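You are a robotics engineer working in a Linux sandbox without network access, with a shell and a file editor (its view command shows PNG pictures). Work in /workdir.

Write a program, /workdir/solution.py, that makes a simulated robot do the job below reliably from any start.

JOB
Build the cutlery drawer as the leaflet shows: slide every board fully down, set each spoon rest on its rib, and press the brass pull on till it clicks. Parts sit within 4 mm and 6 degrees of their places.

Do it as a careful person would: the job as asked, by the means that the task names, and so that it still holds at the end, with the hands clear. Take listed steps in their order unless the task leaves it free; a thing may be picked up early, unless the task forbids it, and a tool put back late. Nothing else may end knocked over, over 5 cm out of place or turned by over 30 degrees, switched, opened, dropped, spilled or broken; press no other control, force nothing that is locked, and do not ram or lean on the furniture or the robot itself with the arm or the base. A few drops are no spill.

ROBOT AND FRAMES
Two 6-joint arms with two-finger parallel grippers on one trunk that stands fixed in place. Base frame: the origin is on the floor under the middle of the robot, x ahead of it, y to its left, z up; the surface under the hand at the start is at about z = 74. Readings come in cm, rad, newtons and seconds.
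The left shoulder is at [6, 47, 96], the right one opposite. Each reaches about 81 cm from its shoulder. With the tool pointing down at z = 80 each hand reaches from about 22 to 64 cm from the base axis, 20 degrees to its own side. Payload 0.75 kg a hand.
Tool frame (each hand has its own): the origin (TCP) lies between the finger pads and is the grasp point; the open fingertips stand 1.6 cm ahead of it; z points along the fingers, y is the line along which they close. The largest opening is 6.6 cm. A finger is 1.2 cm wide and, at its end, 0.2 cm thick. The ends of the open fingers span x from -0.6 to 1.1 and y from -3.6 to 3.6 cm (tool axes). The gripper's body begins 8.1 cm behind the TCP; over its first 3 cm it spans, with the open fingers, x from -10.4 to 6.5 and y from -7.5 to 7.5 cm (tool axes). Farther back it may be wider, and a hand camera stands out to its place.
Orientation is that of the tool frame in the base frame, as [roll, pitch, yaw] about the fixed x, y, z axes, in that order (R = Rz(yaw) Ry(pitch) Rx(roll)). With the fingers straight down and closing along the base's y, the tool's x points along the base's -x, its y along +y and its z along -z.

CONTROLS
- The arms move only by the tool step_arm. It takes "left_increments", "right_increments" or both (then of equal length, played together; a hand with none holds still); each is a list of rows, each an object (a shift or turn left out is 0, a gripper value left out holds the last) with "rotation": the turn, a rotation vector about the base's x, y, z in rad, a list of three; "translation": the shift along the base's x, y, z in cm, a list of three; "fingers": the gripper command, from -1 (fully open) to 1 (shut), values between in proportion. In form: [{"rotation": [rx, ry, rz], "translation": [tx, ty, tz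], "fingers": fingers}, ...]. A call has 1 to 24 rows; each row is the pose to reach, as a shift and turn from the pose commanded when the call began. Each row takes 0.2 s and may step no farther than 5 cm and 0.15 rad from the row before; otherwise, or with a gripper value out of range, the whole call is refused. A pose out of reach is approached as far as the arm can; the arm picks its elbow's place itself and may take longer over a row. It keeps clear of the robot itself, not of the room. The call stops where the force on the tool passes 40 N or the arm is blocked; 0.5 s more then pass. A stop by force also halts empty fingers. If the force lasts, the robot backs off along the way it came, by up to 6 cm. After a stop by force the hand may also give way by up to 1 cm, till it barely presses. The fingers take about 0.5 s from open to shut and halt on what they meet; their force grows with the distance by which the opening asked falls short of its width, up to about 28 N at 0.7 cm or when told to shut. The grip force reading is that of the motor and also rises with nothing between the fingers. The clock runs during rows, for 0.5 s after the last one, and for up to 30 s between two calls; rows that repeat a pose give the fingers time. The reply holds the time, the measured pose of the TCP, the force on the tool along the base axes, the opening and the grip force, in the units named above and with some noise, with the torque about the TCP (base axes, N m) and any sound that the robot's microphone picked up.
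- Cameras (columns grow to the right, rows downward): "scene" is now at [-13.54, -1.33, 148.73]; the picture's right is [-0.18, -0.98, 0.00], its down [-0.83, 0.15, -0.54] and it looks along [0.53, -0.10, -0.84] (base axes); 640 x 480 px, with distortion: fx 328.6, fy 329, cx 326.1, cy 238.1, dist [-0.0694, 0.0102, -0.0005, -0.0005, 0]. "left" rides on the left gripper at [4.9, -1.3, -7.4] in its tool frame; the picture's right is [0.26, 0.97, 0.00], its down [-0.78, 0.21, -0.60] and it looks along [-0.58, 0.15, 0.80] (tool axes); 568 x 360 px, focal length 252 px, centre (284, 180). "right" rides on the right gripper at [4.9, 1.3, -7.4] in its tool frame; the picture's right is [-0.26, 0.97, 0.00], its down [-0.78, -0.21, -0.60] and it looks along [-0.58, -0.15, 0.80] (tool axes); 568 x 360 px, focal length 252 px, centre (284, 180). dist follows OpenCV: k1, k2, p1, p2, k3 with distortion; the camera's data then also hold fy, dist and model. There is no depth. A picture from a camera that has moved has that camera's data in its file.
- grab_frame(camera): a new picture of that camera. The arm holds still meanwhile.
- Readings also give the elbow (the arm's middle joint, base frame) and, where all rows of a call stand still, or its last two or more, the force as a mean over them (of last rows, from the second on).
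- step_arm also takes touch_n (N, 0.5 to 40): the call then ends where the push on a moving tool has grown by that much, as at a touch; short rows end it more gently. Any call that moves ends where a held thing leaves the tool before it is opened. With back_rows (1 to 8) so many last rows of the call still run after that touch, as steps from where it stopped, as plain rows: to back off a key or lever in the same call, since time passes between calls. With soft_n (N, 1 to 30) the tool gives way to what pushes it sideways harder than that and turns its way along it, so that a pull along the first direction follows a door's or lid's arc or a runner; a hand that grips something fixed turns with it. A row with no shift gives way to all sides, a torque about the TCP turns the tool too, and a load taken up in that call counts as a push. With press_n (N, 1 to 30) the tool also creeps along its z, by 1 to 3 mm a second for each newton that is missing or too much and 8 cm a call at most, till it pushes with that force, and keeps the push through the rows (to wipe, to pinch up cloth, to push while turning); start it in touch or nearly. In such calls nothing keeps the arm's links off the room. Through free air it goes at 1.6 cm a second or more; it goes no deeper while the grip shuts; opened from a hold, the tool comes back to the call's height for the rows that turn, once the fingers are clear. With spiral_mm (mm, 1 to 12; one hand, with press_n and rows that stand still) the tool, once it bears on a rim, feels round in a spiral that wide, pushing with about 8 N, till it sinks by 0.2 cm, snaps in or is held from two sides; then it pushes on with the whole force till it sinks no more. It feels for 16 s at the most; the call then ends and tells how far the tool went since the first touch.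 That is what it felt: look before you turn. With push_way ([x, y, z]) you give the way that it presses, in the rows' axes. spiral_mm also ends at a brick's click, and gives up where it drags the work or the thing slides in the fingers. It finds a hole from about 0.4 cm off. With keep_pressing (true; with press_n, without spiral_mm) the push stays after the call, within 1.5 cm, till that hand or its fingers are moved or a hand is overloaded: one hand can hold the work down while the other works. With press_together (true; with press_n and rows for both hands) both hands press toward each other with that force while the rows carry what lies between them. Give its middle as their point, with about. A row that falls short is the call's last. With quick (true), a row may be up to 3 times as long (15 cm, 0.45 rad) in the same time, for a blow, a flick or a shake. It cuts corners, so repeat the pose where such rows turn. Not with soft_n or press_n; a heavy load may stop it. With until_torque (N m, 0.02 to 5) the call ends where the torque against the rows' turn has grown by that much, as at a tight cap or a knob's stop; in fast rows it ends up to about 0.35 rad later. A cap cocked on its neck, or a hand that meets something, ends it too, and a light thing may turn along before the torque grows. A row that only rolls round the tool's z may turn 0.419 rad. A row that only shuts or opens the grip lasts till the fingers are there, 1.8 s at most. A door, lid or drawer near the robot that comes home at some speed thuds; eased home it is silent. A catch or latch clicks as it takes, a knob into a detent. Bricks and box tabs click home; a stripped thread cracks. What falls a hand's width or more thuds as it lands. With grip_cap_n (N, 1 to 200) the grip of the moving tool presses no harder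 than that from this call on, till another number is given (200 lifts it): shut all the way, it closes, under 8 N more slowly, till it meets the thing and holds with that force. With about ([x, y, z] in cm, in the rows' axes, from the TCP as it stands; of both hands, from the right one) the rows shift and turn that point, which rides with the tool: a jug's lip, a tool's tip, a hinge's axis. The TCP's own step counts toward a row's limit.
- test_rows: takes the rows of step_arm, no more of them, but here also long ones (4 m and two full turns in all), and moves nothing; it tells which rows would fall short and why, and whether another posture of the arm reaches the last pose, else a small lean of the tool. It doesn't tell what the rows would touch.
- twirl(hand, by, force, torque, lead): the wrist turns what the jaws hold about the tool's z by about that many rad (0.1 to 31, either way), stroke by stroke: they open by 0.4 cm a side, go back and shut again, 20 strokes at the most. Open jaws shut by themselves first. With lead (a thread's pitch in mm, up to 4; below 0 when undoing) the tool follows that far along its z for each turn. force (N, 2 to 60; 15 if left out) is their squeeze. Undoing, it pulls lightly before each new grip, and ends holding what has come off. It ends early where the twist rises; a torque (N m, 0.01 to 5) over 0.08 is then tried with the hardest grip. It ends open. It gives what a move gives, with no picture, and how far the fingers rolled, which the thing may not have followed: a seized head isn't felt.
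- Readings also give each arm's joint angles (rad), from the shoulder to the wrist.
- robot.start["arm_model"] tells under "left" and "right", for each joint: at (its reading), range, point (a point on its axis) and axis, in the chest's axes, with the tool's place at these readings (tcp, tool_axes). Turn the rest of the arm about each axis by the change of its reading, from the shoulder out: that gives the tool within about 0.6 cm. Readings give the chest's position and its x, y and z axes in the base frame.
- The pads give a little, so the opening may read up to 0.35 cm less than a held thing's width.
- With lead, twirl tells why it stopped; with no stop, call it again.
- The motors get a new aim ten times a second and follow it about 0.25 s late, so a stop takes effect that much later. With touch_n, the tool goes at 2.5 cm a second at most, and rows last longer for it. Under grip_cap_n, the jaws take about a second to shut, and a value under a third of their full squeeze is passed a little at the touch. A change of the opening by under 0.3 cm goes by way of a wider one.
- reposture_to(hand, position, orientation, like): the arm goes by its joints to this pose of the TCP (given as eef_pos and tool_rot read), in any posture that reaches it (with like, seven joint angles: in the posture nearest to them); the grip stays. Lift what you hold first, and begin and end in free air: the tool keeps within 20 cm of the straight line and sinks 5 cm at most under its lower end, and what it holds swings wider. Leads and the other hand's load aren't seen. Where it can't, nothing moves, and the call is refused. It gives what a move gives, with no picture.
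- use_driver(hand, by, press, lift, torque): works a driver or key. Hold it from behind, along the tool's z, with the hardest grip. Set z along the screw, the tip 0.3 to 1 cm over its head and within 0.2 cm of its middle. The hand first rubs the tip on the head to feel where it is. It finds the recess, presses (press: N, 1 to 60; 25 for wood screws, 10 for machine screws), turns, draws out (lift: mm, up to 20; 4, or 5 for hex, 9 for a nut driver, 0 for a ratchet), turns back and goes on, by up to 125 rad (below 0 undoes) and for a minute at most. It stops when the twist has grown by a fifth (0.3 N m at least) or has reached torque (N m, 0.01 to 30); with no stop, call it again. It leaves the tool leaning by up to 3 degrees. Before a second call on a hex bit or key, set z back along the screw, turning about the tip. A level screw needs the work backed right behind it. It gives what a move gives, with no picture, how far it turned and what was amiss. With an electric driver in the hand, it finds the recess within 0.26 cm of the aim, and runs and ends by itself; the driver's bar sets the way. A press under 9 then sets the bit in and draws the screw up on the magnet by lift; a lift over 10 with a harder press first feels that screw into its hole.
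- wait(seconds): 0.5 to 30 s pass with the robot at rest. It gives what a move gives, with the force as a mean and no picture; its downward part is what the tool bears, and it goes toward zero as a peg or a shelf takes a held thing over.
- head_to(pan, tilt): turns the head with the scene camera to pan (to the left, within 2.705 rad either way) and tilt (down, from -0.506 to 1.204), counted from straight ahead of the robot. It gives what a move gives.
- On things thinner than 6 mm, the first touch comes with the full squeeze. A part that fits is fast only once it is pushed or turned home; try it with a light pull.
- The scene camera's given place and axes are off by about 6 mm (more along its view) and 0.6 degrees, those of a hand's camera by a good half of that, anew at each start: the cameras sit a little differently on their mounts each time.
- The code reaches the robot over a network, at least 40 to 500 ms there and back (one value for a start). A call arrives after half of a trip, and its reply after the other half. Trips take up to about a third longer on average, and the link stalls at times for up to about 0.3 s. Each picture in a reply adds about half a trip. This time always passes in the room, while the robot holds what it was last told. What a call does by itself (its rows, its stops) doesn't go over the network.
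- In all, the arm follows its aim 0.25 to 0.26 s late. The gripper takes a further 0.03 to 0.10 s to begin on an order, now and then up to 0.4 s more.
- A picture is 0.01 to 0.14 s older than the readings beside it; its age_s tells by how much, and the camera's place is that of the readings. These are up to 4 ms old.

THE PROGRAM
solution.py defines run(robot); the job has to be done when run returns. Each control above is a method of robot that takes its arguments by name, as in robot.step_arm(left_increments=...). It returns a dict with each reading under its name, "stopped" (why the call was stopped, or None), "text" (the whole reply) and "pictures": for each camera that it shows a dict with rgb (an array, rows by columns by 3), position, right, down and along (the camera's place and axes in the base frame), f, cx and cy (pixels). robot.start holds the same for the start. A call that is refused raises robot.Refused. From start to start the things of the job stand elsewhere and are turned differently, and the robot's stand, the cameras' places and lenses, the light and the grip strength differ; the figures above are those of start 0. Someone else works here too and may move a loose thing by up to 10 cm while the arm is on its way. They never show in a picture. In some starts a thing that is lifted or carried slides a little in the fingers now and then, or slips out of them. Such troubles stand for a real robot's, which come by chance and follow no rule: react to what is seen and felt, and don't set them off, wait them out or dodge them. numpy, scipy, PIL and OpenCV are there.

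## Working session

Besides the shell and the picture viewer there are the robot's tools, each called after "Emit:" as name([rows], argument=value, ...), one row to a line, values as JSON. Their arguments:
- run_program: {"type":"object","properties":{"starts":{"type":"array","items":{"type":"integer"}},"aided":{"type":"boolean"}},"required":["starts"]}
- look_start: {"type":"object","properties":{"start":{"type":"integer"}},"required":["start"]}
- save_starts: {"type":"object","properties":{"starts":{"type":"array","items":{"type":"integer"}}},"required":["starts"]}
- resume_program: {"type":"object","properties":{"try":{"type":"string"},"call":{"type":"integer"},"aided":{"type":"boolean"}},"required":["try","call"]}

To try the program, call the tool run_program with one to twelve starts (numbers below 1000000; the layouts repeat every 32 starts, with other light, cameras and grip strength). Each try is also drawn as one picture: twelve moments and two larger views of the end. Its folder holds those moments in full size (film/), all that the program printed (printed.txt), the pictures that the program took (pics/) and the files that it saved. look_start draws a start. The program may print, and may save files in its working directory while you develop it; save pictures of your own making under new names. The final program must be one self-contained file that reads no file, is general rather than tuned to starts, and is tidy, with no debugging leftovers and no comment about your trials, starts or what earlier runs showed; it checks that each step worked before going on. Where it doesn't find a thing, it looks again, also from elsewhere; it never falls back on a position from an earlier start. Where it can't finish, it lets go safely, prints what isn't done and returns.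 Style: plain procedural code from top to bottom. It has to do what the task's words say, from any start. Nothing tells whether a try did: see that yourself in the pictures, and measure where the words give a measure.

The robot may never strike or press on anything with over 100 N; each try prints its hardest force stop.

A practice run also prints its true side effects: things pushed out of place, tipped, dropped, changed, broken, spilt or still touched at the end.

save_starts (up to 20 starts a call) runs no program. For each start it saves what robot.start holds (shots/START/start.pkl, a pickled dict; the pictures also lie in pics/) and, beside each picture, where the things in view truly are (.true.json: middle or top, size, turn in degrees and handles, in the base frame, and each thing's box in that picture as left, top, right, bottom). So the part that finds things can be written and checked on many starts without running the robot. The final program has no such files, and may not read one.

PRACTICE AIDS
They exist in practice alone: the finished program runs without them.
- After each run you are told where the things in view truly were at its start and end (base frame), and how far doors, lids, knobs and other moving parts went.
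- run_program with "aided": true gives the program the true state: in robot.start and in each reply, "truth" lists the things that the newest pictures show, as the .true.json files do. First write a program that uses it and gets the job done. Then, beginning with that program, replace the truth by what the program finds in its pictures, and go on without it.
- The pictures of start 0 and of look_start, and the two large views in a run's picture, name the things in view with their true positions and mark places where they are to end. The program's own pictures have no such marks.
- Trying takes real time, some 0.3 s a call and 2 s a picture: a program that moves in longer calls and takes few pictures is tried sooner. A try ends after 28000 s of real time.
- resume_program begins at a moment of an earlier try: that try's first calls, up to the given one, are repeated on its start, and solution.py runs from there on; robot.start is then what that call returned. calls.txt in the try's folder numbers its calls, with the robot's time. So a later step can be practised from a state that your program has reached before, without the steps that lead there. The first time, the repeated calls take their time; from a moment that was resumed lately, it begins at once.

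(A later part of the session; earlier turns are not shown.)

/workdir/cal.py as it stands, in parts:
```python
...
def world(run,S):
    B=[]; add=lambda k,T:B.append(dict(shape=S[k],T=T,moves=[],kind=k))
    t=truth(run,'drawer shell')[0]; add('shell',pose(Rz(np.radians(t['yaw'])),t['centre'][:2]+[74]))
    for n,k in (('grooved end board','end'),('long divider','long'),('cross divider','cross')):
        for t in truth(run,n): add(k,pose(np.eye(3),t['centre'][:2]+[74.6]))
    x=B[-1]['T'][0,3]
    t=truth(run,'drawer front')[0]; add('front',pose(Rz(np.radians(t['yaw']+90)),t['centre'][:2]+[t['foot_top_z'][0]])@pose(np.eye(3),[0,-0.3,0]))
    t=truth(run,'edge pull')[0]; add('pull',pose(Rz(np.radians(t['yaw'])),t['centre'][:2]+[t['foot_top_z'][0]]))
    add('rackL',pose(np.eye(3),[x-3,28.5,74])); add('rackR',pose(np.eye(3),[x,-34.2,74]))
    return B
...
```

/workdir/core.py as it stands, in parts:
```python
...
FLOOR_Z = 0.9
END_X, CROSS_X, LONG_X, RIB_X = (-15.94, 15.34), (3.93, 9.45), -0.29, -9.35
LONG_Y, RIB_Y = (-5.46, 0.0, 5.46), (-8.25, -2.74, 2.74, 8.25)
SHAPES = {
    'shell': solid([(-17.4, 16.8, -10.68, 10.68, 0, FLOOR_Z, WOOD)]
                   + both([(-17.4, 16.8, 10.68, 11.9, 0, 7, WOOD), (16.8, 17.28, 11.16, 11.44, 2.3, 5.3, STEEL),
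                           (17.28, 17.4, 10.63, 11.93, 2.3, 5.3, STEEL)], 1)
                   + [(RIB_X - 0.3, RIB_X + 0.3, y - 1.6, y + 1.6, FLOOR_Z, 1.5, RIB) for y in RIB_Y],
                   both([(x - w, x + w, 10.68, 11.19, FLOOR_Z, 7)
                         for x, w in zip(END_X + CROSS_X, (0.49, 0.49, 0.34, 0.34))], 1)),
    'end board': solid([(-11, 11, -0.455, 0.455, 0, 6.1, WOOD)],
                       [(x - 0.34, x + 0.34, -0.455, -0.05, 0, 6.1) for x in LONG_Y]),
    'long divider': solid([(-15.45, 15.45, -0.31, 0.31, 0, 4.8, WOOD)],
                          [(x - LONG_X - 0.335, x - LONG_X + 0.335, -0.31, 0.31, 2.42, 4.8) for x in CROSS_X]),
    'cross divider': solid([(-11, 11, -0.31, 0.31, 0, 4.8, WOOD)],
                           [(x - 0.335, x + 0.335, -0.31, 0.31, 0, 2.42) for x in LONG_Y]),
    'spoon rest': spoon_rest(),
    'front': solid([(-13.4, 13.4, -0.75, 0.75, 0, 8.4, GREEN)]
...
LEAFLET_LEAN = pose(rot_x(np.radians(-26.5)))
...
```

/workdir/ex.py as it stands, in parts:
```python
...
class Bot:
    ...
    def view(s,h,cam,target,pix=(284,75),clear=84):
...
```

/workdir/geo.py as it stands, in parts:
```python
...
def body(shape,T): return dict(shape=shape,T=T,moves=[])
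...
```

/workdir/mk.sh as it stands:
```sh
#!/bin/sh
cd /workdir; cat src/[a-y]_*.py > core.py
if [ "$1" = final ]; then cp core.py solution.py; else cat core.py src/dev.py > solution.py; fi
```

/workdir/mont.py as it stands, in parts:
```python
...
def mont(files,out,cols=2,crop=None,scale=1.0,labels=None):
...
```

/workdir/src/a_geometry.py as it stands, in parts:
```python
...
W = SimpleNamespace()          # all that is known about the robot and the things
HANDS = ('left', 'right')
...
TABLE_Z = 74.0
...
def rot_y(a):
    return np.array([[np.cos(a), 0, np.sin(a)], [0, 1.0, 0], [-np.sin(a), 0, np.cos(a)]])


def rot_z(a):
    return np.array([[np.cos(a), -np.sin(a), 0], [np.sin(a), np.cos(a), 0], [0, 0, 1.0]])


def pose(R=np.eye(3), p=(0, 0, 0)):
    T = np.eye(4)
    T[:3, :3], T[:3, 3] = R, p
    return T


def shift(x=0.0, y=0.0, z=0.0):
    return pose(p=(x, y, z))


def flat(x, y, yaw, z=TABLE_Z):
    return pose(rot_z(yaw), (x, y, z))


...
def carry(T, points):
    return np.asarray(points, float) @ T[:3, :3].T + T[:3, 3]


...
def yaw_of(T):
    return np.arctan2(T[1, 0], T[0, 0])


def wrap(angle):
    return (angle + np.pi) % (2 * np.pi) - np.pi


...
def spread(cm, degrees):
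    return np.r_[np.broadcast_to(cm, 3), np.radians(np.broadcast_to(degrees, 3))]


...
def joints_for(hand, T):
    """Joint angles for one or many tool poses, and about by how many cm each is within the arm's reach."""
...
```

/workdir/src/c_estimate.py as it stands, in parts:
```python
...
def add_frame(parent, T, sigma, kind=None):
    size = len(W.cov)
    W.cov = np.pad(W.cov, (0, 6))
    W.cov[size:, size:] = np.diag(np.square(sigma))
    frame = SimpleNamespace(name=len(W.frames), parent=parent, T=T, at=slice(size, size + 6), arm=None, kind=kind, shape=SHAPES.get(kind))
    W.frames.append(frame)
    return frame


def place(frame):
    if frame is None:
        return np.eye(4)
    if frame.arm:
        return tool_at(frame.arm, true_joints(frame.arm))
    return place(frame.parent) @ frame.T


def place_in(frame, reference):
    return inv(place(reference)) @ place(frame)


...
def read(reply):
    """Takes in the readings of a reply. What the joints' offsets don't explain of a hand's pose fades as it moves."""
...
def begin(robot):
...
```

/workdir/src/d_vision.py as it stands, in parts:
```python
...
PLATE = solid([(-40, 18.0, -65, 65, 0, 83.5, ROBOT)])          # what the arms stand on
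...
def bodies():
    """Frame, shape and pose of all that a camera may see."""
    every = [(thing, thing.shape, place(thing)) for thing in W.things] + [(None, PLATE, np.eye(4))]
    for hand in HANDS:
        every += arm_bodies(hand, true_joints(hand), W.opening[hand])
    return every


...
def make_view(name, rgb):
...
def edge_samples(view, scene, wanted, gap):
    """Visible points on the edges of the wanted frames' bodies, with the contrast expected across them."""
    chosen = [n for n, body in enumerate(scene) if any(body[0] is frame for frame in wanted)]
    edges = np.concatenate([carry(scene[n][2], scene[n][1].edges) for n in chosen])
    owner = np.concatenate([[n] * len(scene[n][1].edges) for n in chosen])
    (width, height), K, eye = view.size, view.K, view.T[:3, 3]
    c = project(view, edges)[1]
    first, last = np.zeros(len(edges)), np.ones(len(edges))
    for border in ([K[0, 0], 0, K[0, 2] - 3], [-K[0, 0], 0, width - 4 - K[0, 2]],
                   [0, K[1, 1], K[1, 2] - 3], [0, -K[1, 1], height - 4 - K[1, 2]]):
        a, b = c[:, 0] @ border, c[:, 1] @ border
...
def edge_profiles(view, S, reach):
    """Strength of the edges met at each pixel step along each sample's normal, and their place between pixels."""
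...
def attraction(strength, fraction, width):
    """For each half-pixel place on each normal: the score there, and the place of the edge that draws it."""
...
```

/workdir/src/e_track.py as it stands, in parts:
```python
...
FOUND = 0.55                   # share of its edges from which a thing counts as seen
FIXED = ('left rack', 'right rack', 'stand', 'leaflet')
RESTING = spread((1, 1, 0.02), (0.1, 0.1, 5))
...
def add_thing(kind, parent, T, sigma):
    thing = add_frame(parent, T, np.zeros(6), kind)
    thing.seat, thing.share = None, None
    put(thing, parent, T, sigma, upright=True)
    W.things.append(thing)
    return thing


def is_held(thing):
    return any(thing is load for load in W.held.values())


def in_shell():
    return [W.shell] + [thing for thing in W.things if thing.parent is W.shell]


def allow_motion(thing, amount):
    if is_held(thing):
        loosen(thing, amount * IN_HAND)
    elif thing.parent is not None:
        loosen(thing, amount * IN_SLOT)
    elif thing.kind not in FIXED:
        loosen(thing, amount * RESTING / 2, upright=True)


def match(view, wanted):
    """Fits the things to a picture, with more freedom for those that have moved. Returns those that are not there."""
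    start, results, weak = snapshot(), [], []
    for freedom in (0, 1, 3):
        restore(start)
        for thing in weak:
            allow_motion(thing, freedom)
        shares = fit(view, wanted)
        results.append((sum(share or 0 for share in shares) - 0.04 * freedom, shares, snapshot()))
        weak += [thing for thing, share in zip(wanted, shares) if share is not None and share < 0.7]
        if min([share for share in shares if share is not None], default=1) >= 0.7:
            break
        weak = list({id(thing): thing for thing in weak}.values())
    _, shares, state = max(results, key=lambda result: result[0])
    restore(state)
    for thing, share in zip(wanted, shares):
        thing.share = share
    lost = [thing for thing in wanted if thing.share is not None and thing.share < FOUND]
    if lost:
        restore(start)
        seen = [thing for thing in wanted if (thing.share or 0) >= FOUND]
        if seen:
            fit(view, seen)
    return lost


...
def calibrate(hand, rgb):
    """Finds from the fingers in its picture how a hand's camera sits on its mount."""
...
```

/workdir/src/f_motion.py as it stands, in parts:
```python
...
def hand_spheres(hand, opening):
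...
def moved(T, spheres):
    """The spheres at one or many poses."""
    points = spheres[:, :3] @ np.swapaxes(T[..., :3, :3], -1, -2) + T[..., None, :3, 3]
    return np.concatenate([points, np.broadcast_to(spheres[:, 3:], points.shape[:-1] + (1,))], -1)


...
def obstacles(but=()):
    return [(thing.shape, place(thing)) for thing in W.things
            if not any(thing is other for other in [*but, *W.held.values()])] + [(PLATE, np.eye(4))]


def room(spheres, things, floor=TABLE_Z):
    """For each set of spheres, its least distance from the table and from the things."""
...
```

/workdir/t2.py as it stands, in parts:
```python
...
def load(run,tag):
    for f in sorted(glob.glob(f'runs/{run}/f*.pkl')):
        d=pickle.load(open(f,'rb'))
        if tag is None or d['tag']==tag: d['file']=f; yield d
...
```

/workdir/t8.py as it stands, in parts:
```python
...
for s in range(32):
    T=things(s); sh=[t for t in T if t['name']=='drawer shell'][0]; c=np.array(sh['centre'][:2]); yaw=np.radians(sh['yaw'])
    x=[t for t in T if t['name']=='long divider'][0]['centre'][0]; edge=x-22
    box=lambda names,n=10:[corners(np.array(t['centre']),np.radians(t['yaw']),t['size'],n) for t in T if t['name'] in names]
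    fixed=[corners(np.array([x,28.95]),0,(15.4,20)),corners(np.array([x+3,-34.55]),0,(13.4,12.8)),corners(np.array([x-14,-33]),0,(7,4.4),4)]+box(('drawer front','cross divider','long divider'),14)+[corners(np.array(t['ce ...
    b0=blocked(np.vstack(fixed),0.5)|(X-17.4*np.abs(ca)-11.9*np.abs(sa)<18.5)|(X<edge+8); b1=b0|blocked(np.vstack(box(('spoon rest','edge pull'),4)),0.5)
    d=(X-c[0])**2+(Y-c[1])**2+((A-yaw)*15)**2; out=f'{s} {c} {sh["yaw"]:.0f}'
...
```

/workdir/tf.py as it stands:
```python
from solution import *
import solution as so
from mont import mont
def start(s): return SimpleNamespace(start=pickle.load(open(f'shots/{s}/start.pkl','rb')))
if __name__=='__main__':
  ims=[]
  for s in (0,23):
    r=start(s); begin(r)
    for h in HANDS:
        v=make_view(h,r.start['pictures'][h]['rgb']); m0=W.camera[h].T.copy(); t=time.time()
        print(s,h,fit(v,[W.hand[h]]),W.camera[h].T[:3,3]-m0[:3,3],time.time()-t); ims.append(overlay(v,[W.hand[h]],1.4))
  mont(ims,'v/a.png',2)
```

```bash
cd /workdir; python - <<'E'
s=open('src/c_estimate.py').read()
s=s.replace("    frame = SimpleNamespace(name=len(W.frames), parent=parent, T=T, at=slice(size, size + 6), arm=None, kind=kind, shape=SHAPES.get(kind))","    frame = SimpleNamespace(at=slice(size, size + 6), parent=parent, T=T, arm=None, kind=kind, shape=SHAPES.get(kind))")
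open('src/c_estimate.py','w').write(s)
s=open('src/e_track.py').read()
s=s.replace('''def is_held(thing):
    return any(thing is load for load in W.held.values())


''','').replace("if is_held(thing):","if thing in W.held.values():")
s=s.replace('''        weak += [thing for thing, share in zip(wanted, shares) if share is not None and share < 0.7]
        if min([share for share in shares if share is not None], default=1) >= 0.7:
            break
        weak = list({id(thing): thing for thing in weak}.values())
''','''        poor = [thing for thing, share in zip(wanted, shares) if share is not None and share < 0.7]
        weak += [thing for thing in poor if thing not in weak]
        if not poor:
            break
''')
open('src/e_track.py','w').write(s)
s=open('src/f_motion.py').read()
s=s.replace('''    return [(thing.shape, place(thing)) for thing in W.things
            if not any(thing is other for other in [*but, *W.held.values()])] + [(PLATE, np.eye(4))]''','''    standing = [thing for thing in W.things if thing not in but and thing not in W.held.values()]
    return [(thing.shape, place(thing)) for thing in standing] + [(PLATE, np.eye(4))]''')
open('src/f_motion.py','w').write(s)
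s=open('src/d_vision.py').read()
s=s.replace("if any(body[0] is frame for frame in wanted)]","if body[0] in wanted]")
open('src/d_vision.py','w').write(s)
E
cat > src/g_plan.py <<'E'
# ------------------------------------------------------------------ what goes where, and by which grip

QUARTER = np.pi / 2
STEPS = [('end board', [flat(END_X[0], 0, QUARTER, FLOOR_Z), flat(END_X[1], 0, -QUARTER, FLOOR_Z)]),
         ('long divider', [flat(LONG_X, y, 0, FLOOR_Z) for y in LONG_Y]),
         ('cross divider', [flat(x, 0, QUARTER, FLOOR_Z) for x in CROSS_X]),
         ('spoon rest', [flat(RIB_X, y, QUARTER, FLOOR_Z) for y in RIB_Y]),
         ('front', [flat(18.2, 0, QUARTER, 0.3)]),
         ('pull', [flat(18.2, 0, QUARTER, 7.02)])]
EITHER_WAY = ('cross divider', 'spoon rest')
ENTRY = {'end board': 6.1, 'long divider': 6.1, 'cross divider': 6.1, 'spoon rest': 4.8, 'front': 3.1, 'pull': 1.7}
GRIP_SPOTS = {                 # x of the spots, their y and z, the width there, and the opening that comes to it
    'shell': ((-12.5, -7, -2, 1, 6.7, 12.4), 11.29, 6.0, 1.22, 3.8),
    'end board': ((-2.7, -1.7, 1.7, 2.7), 0, 5.2, 0.9, 2.7),
    'long divider': ((-6, -3, 0, 2, 7), 0, 4.1, 0.6, 2.4),
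    'cross divider': ((-2.73, 2.73), 0, 4.3, 0.6, 2.4),
    'spoon rest': ((0,), 0, 2.2, 2.4, 4.4),
    'front': ((-4, 0, 4), 0, 7.2, 1.5, 3.3),
    'pull': ((0,), -1, 2.2, 4.0, 5.8)}


def grips(kind):
    """Tool poses in the thing's frame, and what speaks against each."""
    spots, y, z, _, _ = GRIP_SPOTS[kind]
    choices = list(itertools.product(spots, (y, -y) if kind == 'shell' else (y,), (1, -1), range(-36, 37, 9)))
    poses = [pose(rot_y(np.radians(lean)) @ np.diag([-side, side, -1]), (x, y, z + 1.6 * np.cos(np.radians(lean)) - 1.6))
             for x, y, side, lean in choices]
    return np.array(poses), np.array([(lean / 27) ** 2 + 0.08 * abs(x) for x, _, _, lean in choices])


def ease_at(hand, tools, lift):
    """How well the hand reaches these poses and those above them."""
    return np.minimum(joints_for(hand, tools)[1], joints_for(hand, shift(z=lift) @ tools)[1] + 0.3)


def pick_quality(hand, part):
    """For each grip: how good it is to pick the part up with; below 0 it can't be done."""
    tools = place(part) @ grips(part.kind)[0]
    spheres = hand_spheres(hand, GRIP_SPOTS[part.kind][4])
    gap = np.min([room(moved(shift(z=z) @ tools, spheres), obstacles(but=[part])) for z in (0, 1.5, 3, 5)], 0)
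    return np.minimum(ease_at(hand, tools, 3.5), 10 * (gap - 0.15))


def ways_to_seat(part, seat):
    """The hands, grips and turns by which the part can be picked up and let go in this seat, wherever the shell stands."""
    ways, (poses, costs) = [], grips(part.kind)
    built = [(thing.shape, place_in(thing, W.shell)) for thing in in_shell() if thing is not part]
    for hand in HANDS:
        quality = pick_quality(hand, part)
        spheres = hand_spheres(hand, GRIP_SPOTS[part.kind][3] + 0.8)
        for goal in [seat, seat @ flat(0, 0, np.pi, 0)][:1 + (part.kind in EITHER_WAY)] if quality.max() > 0 else []:
            clear = room(moved(goal @ poses, spheres), built, 0) > 0.25
            ways += [SimpleNamespace(part=part, seat=seat, goal=goal, hand=hand, grip=poses[k], cost=costs[k],
                                     quality=quality[k]) for k in np.flatnonzero(clear & (quality > 0))]
    return ways


def worth(way, shells):
    """How good a way is with the shell at each of these poses; below 0 it can't be done."""
    ease = np.minimum(ease_at(way.hand, shells @ (way.goal @ way.grip), ENTRY[way.part.kind] + 1), way.quality)
    return np.where(ease > 0, 3 + 2 * np.sqrt(np.clip(ease, 0, 4)) - way.cost, -1)


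def open_jobs():
    """For each step of the leaflet that isn't done: its free seats, and the parts still to go in."""
    jobs = []
    for kind, seats in STEPS:
        parts = [thing for thing in W.things if thing.kind == kind]
        free = [seat for seat in seats if not any(part.seat is seat for part in parts)]
        if free:
            jobs.append((free, [part for part in parts if part.seat is None]))
    return jobs


# ------------------------------------------------------------------ where the shell should stand

CELL_TURN = np.radians(5)


def shell_routes():
    """The poses to which the shell can be slid, how long the way is, and for each the pose before it on the way."""
    origin, free = np.array([0.0, -60.0]), np.ones((200, 240), np.uint8)
    free[:37] = 0
    others = np.vstack([carry(T, shape.outline) for shape, T in obstacles(but=in_shell())[:-1]])
    others = others[others[:, 2] < TABLE_Z + 9]
    free[tuple(np.clip(np.round((others[:, :2] - origin) * 2).astype(int), 0, (199, 239)).T)] = 0
    distance = cv2.distanceTransform(free, cv2.DIST_L2, 5) / 2
    start = place(W.shell)
    rim = np.vstack([carry(place_in(thing, W.shell), thing.shape.outline) for thing in in_shell()])[:, :2]
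    corners = cv2.boxPoints(cv2.minAreaRect(rim.astype(np.float32)))
    rim = np.vstack([np.linspace(corners[k - 1], corners[k], 24, endpoint=False) for k in range(4)])
    xs = start[0, 3] + np.arange(np.floor(28 - start[0, 3]), np.ceil(66 - start[0, 3]))
    ys = start[1, 3] + np.arange(np.floor(-28 - start[1, 3]), np.ceil(22 - start[1, 3]))
    X, Y, A = np.meshgrid(xs, ys, yaw_of(start) + CELL_TURN * np.arange(72), indexing='ij')
    gap = np.full(X.shape, 9.0)
    for u, v in rim:
        i = np.round((X + u * np.cos(A[0, 0]) - v * np.sin(A[0, 0]) - origin[0]) * 2).astype(int)
        j = np.round((Y + u * np.sin(A[0, 0]) + v * np.cos(A[0, 0]) - origin[1]) * 2).astype(int)
        gap = np.minimum(gap, distance[i.clip(0, 199), j.clip(0, 239)])
    first = np.abs(xs - start[0, 3]).argmin(), np.abs(ys - start[1, 3]).argmin(), 0
    near = (np.hypot(X - X[first], Y - Y[first]) < 2.5) & (np.abs(wrap(A - A[first])) < 0.1)
    usable = near | ((gap > 0.7) & (X > min(W.table_edge + 7, X[first])))
    number = np.where(usable, np.cumsum(usable).reshape(usable.shape) - 1, -1)
    padded = np.pad(np.pad(number, ((1, 1), (1, 1), (0, 0)), constant_values=-1), ((0, 0), (0, 0), (1, 1)), 'wrap')
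    sources, targets, lengths = [], [], []
    for i, j, k in itertools.product(range(3), repeat=3):
        beside = padded[i:i + len(xs), j:j + len(ys), k:k + 72][usable]
        length = np.linalg.norm([i - 1, j - 1, 1.5 * (k - 1)]) * (1 + 3 / (gap[usable] + 0.2) ** 2)
        sources.append(np.flatnonzero(beside >= 0))
        targets.append(beside[beside >= 0])
        lengths.append(length[beside >= 0])
    graph = sparse.csr_matrix((np.concatenate(lengths), (np.concatenate(sources), np.concatenate(targets))))
    length, before = dijkstra(graph, indices=number[first], return_predecessors=True)
    poses = np.array([flat(*cell) for cell in zip(X[usable], Y[usable], A[usable])])
    return poses, np.where(gap[usable] > 1, length, np.inf), before


def better_shell_path():
    """The way to the pose in which the most of the next parts can go in."""
    poses, length, before = shell_routes()
    cells = np.flatnonzero(np.isfinite(length))
    cells = W.random.permutation(cells)[:3000]
    score, going = -0.03 * length[cells], np.ones(len(cells), bool)
    for number, (seats, parts) in enumerate(open_jobs()):
        values = []
        for seat in seats:
            ways = sorted((way for part in parts for way in ways_to_seat(part, seat)), key=lambda way: way.cost)
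            ways = {(way.hand, *(way.goal @ way.grip).round(2).ravel()): way for way in sorted(ways, key=lambda way: way.quality)}
            value = np.max([worth(way, poses[cells]) for way in ways.values()] + [np.full(len(cells), -1)], 0)
            values.append(np.where((poses[cells] @ seat)[:, 0, 3] > W.table_edge, value, -1))
        score += going * np.maximum(values, 0).sum(0) / (1 + 0.3 * number)
        if number == 0:
            score[np.max(values, 0) < 0] = -np.inf
        going &= np.min(values, 0) > 0
    if not len(cells) or not np.isfinite(score.max()):
        return None
    path = [cells[score.argmax()]]
    while before[path[-1]] >= 0:
        path.append(before[path[-1]])
    return poses[path[::-1]]
E
cat > src/dev.py <<'E'


# ================================================================== DEV
import pickle, time, json, os, sys, traceback
np.set_printoptions(precision=2,suppress=True,linewidth=170)
def overlay(view,wanted=None,scale=2,gap=3):
    view.T=place(W.camera[view.name]); im=cv2.resize(np.clip(view.image[:,:,::-1],0,255).astype(np.uint8),None,fx=scale,fy=scale,interpolation=cv2.INTER_CUBIC)
    S=edge_samples(view,bodies(),wanted or (W.things+([W.hand[view.name]] if view.name in HANDS else [])),gap)
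    if len(S.uv):
        ok=attraction(*edge_profiles(view,S,3),1.3)[0][:,6]>0.25
        for (u,v),o in zip(S.uv,ok): cv2.circle(im,(int(round(((u+.5)*scale-.5)*16)),int(round(((v+.5)*scale-.5)*16))),9,(0,255,0) if o else (0,0,255),-1,cv2.LINE_AA,4)
    return im
NAMES={'drawer shell':'shell','grooved end board':'end board','long divider':'long divider','cross divider':'cross divider','spoon rest':'spoon rest','drawer front':'front','edge pull':'pull','drawer leaflet':'leaflet'}
def truth_pose(t):
    k=NAMES[t['name']]; yaw=np.radians(t['yaw']); sh=SHAPES[k]; c=t['centre']
    if k in('end board','cross divider','spoon rest','front','pull'): yaw+=np.pi/2
    if k=='leaflet': return pose(rot_z(yaw)@LEAFLET_LEAN[:3,:3],c)@shift(z=-14.85)
    return pose(rot_z(yaw),c)@shift(*-sh.middle)
def layout_truth(s):
    th={}
    for c in ['scene','left','right']:
        for t in json.load(open(f'/workdir/shots/{s%32}/pics/000_{c}.true.json'))['things']: th[(t['name'],tuple(t['centre']))]=t
    return [t for t in th.values() if t['name'] in NAMES]
def things_from_truth(s):
    T=layout_truth(s); x=[t for t in T if t['name']=='long divider'][0]['centre'][0]
    for t in T: add_thing(NAMES[t['name']],None,truth_pose(t),spread((.3,.3,.03),(.3,.3,1.5)))
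    for k,p in (('left rack',(x,28.5)),('right rack',(x+3,-34.2)),('stand',(x-14,-32.2))): add_thing(k,None,flat(*p,0),spread((.3,.3,.03),(.1,.1,1)))
    W.shell=[t for t in W.things if t.kind=='shell'][0]; W.table_edge=x-20
E
./mk.sh; cat > tf4.py <<'E'
from tf import *
r=start(int(sys.argv[1])); begin(r); things_from_truth(int(sys.argv[1]))
for t in layout_truth(int(sys.argv[1])): print(t['name'],t['centre'],t['size'],t['yaw'])
ims=[]
for h in HANDS: print(calibrate(h,r.start['pictures'][h]['rgb']))
for c in ('scene','left','right'):
    v=make_view(c,r.start['pictures'][c]['rgb']); t0=time.time(); lost=match(v,[t for t in W.things if t.kind!='leaflet']); print(c,time.time()-t0,[(t.kind,t.share and round(t.share,2)) for t in W.things]); ims.append(overlay(v,None,1.5))
mont(ims,'v/a.png',2)
E
rm -f v/a.png; python tf4.py 23
```

```text
drawer shell [36.4, -2.6, 77.5] [34.8, 23.8, 7.0] -99.0
grooved end board [39.5, 36.5, 77.6] [0.9, 22.0, 6.1] -90.0
grooved end board [39.5, 32.5, 77.6] [0.9, 22.0, 6.1] -90.0
long divider [39.5, 28.5, 77.0] [30.9, 0.6, 4.8] 0.0
long divider [39.5, 24.7, 77.0] [30.9, 0.6, 4.8] 0.0
long divider [39.5, 20.9, 77.0] [30.9, 0.6, 4.8] 0.0
cross divider [42.5, -30.0, 77.0] [0.6, 22.0, 4.8] -90.0
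cross divider [42.5, -33.8, 77.0] [0.6, 22.0, 4.8] -90.0
spoon rest [34.6, -48.2, 75.3] [2.4, 4.6, 2.6] 27.0
spoon rest [66.0, -33.3, 75.3] [2.4, 4.6, 2.6] 159.0
spoon rest [39.6, -58.7, 75.3] [2.4, 4.6, 2.6] 109.0
spoon rest [56.1, -45.4, 75.3] [2.4, 4.6, 2.6] 73.0
drawer front [42.5, -38.5, 78.8] [2.1, 26.8, 8.4] -90.0
edge pull [25.5, -33.0, 75.8] [4.0, 5.0, 1.6] -90.0
drawer leaflet [67.9, 2.1, 87.3] [42.0, 19.3, 26.5] -95.0
True
True
scene 1.2409007549285889 [('shell', np.float64(0.7)), ('end board', np.float64(0.79)), ('end board', np.float64(0.8)), ('long divider', np.float64(0.92)), ('long divider', np.float64(0.92)), ('long divider', np.float64(0.86)), ('cross divider', np.float64(0.9)), ('cross divider', np.float64(0.95)), ('spoon rest', np.float64(0.66)), ('spoon rest', np.float64(0.94)), ('spoon rest', np.float64(0.74)), ('spoon rest', None), ('front', np.float64(0.89)), ('pull', np.float64(0.99)), ('leaflet', None), ('left rack', np.float64(0.44)), ('right rack', np.float64(0.29)), ('stand', np.float64(0.47))]
left 1.2929837703704834 [('shell', np.float64(0.7)), ('end board', np.float64(0.81)), ('end board', np.float64(0.73)), ('long divider', np.float64(0.82)), ('long divider', np.float64(0.78)), ('long divider', np.float64(0.77)), ('cross divider', None), ('cross divider', None), ('spoon rest', None), ('spoon rest', None), ('spoon rest', None), ('spoon rest', None), ('front', None), ('pull', None), ('leaflet', None), ('left rack', np.float64(0.5)), ('right rack', np.float64(0.72)), ('stand', None)]
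right 1.1526544094085693 [('shell', np.float64(0.82)), ('end board', None), ('end board', None), ('long divider', None), ('long divider', None), ('long divider', None), ('cross divider', np.float64(0.94)), ('cross divider', np.float64(0.92)), ('spoon rest', np.float64(0.79)), ('spoon rest', np.float64(0.86)), ('spoon rest', np.float64(0.92)), ('spoon rest', np.float64(0.72)), ('front', np.float64(0.9)), ('pull', None), ('leaflet', None), ('left rack', None), ('right rack', np.float64(0.5)), ('stand', None)]
```

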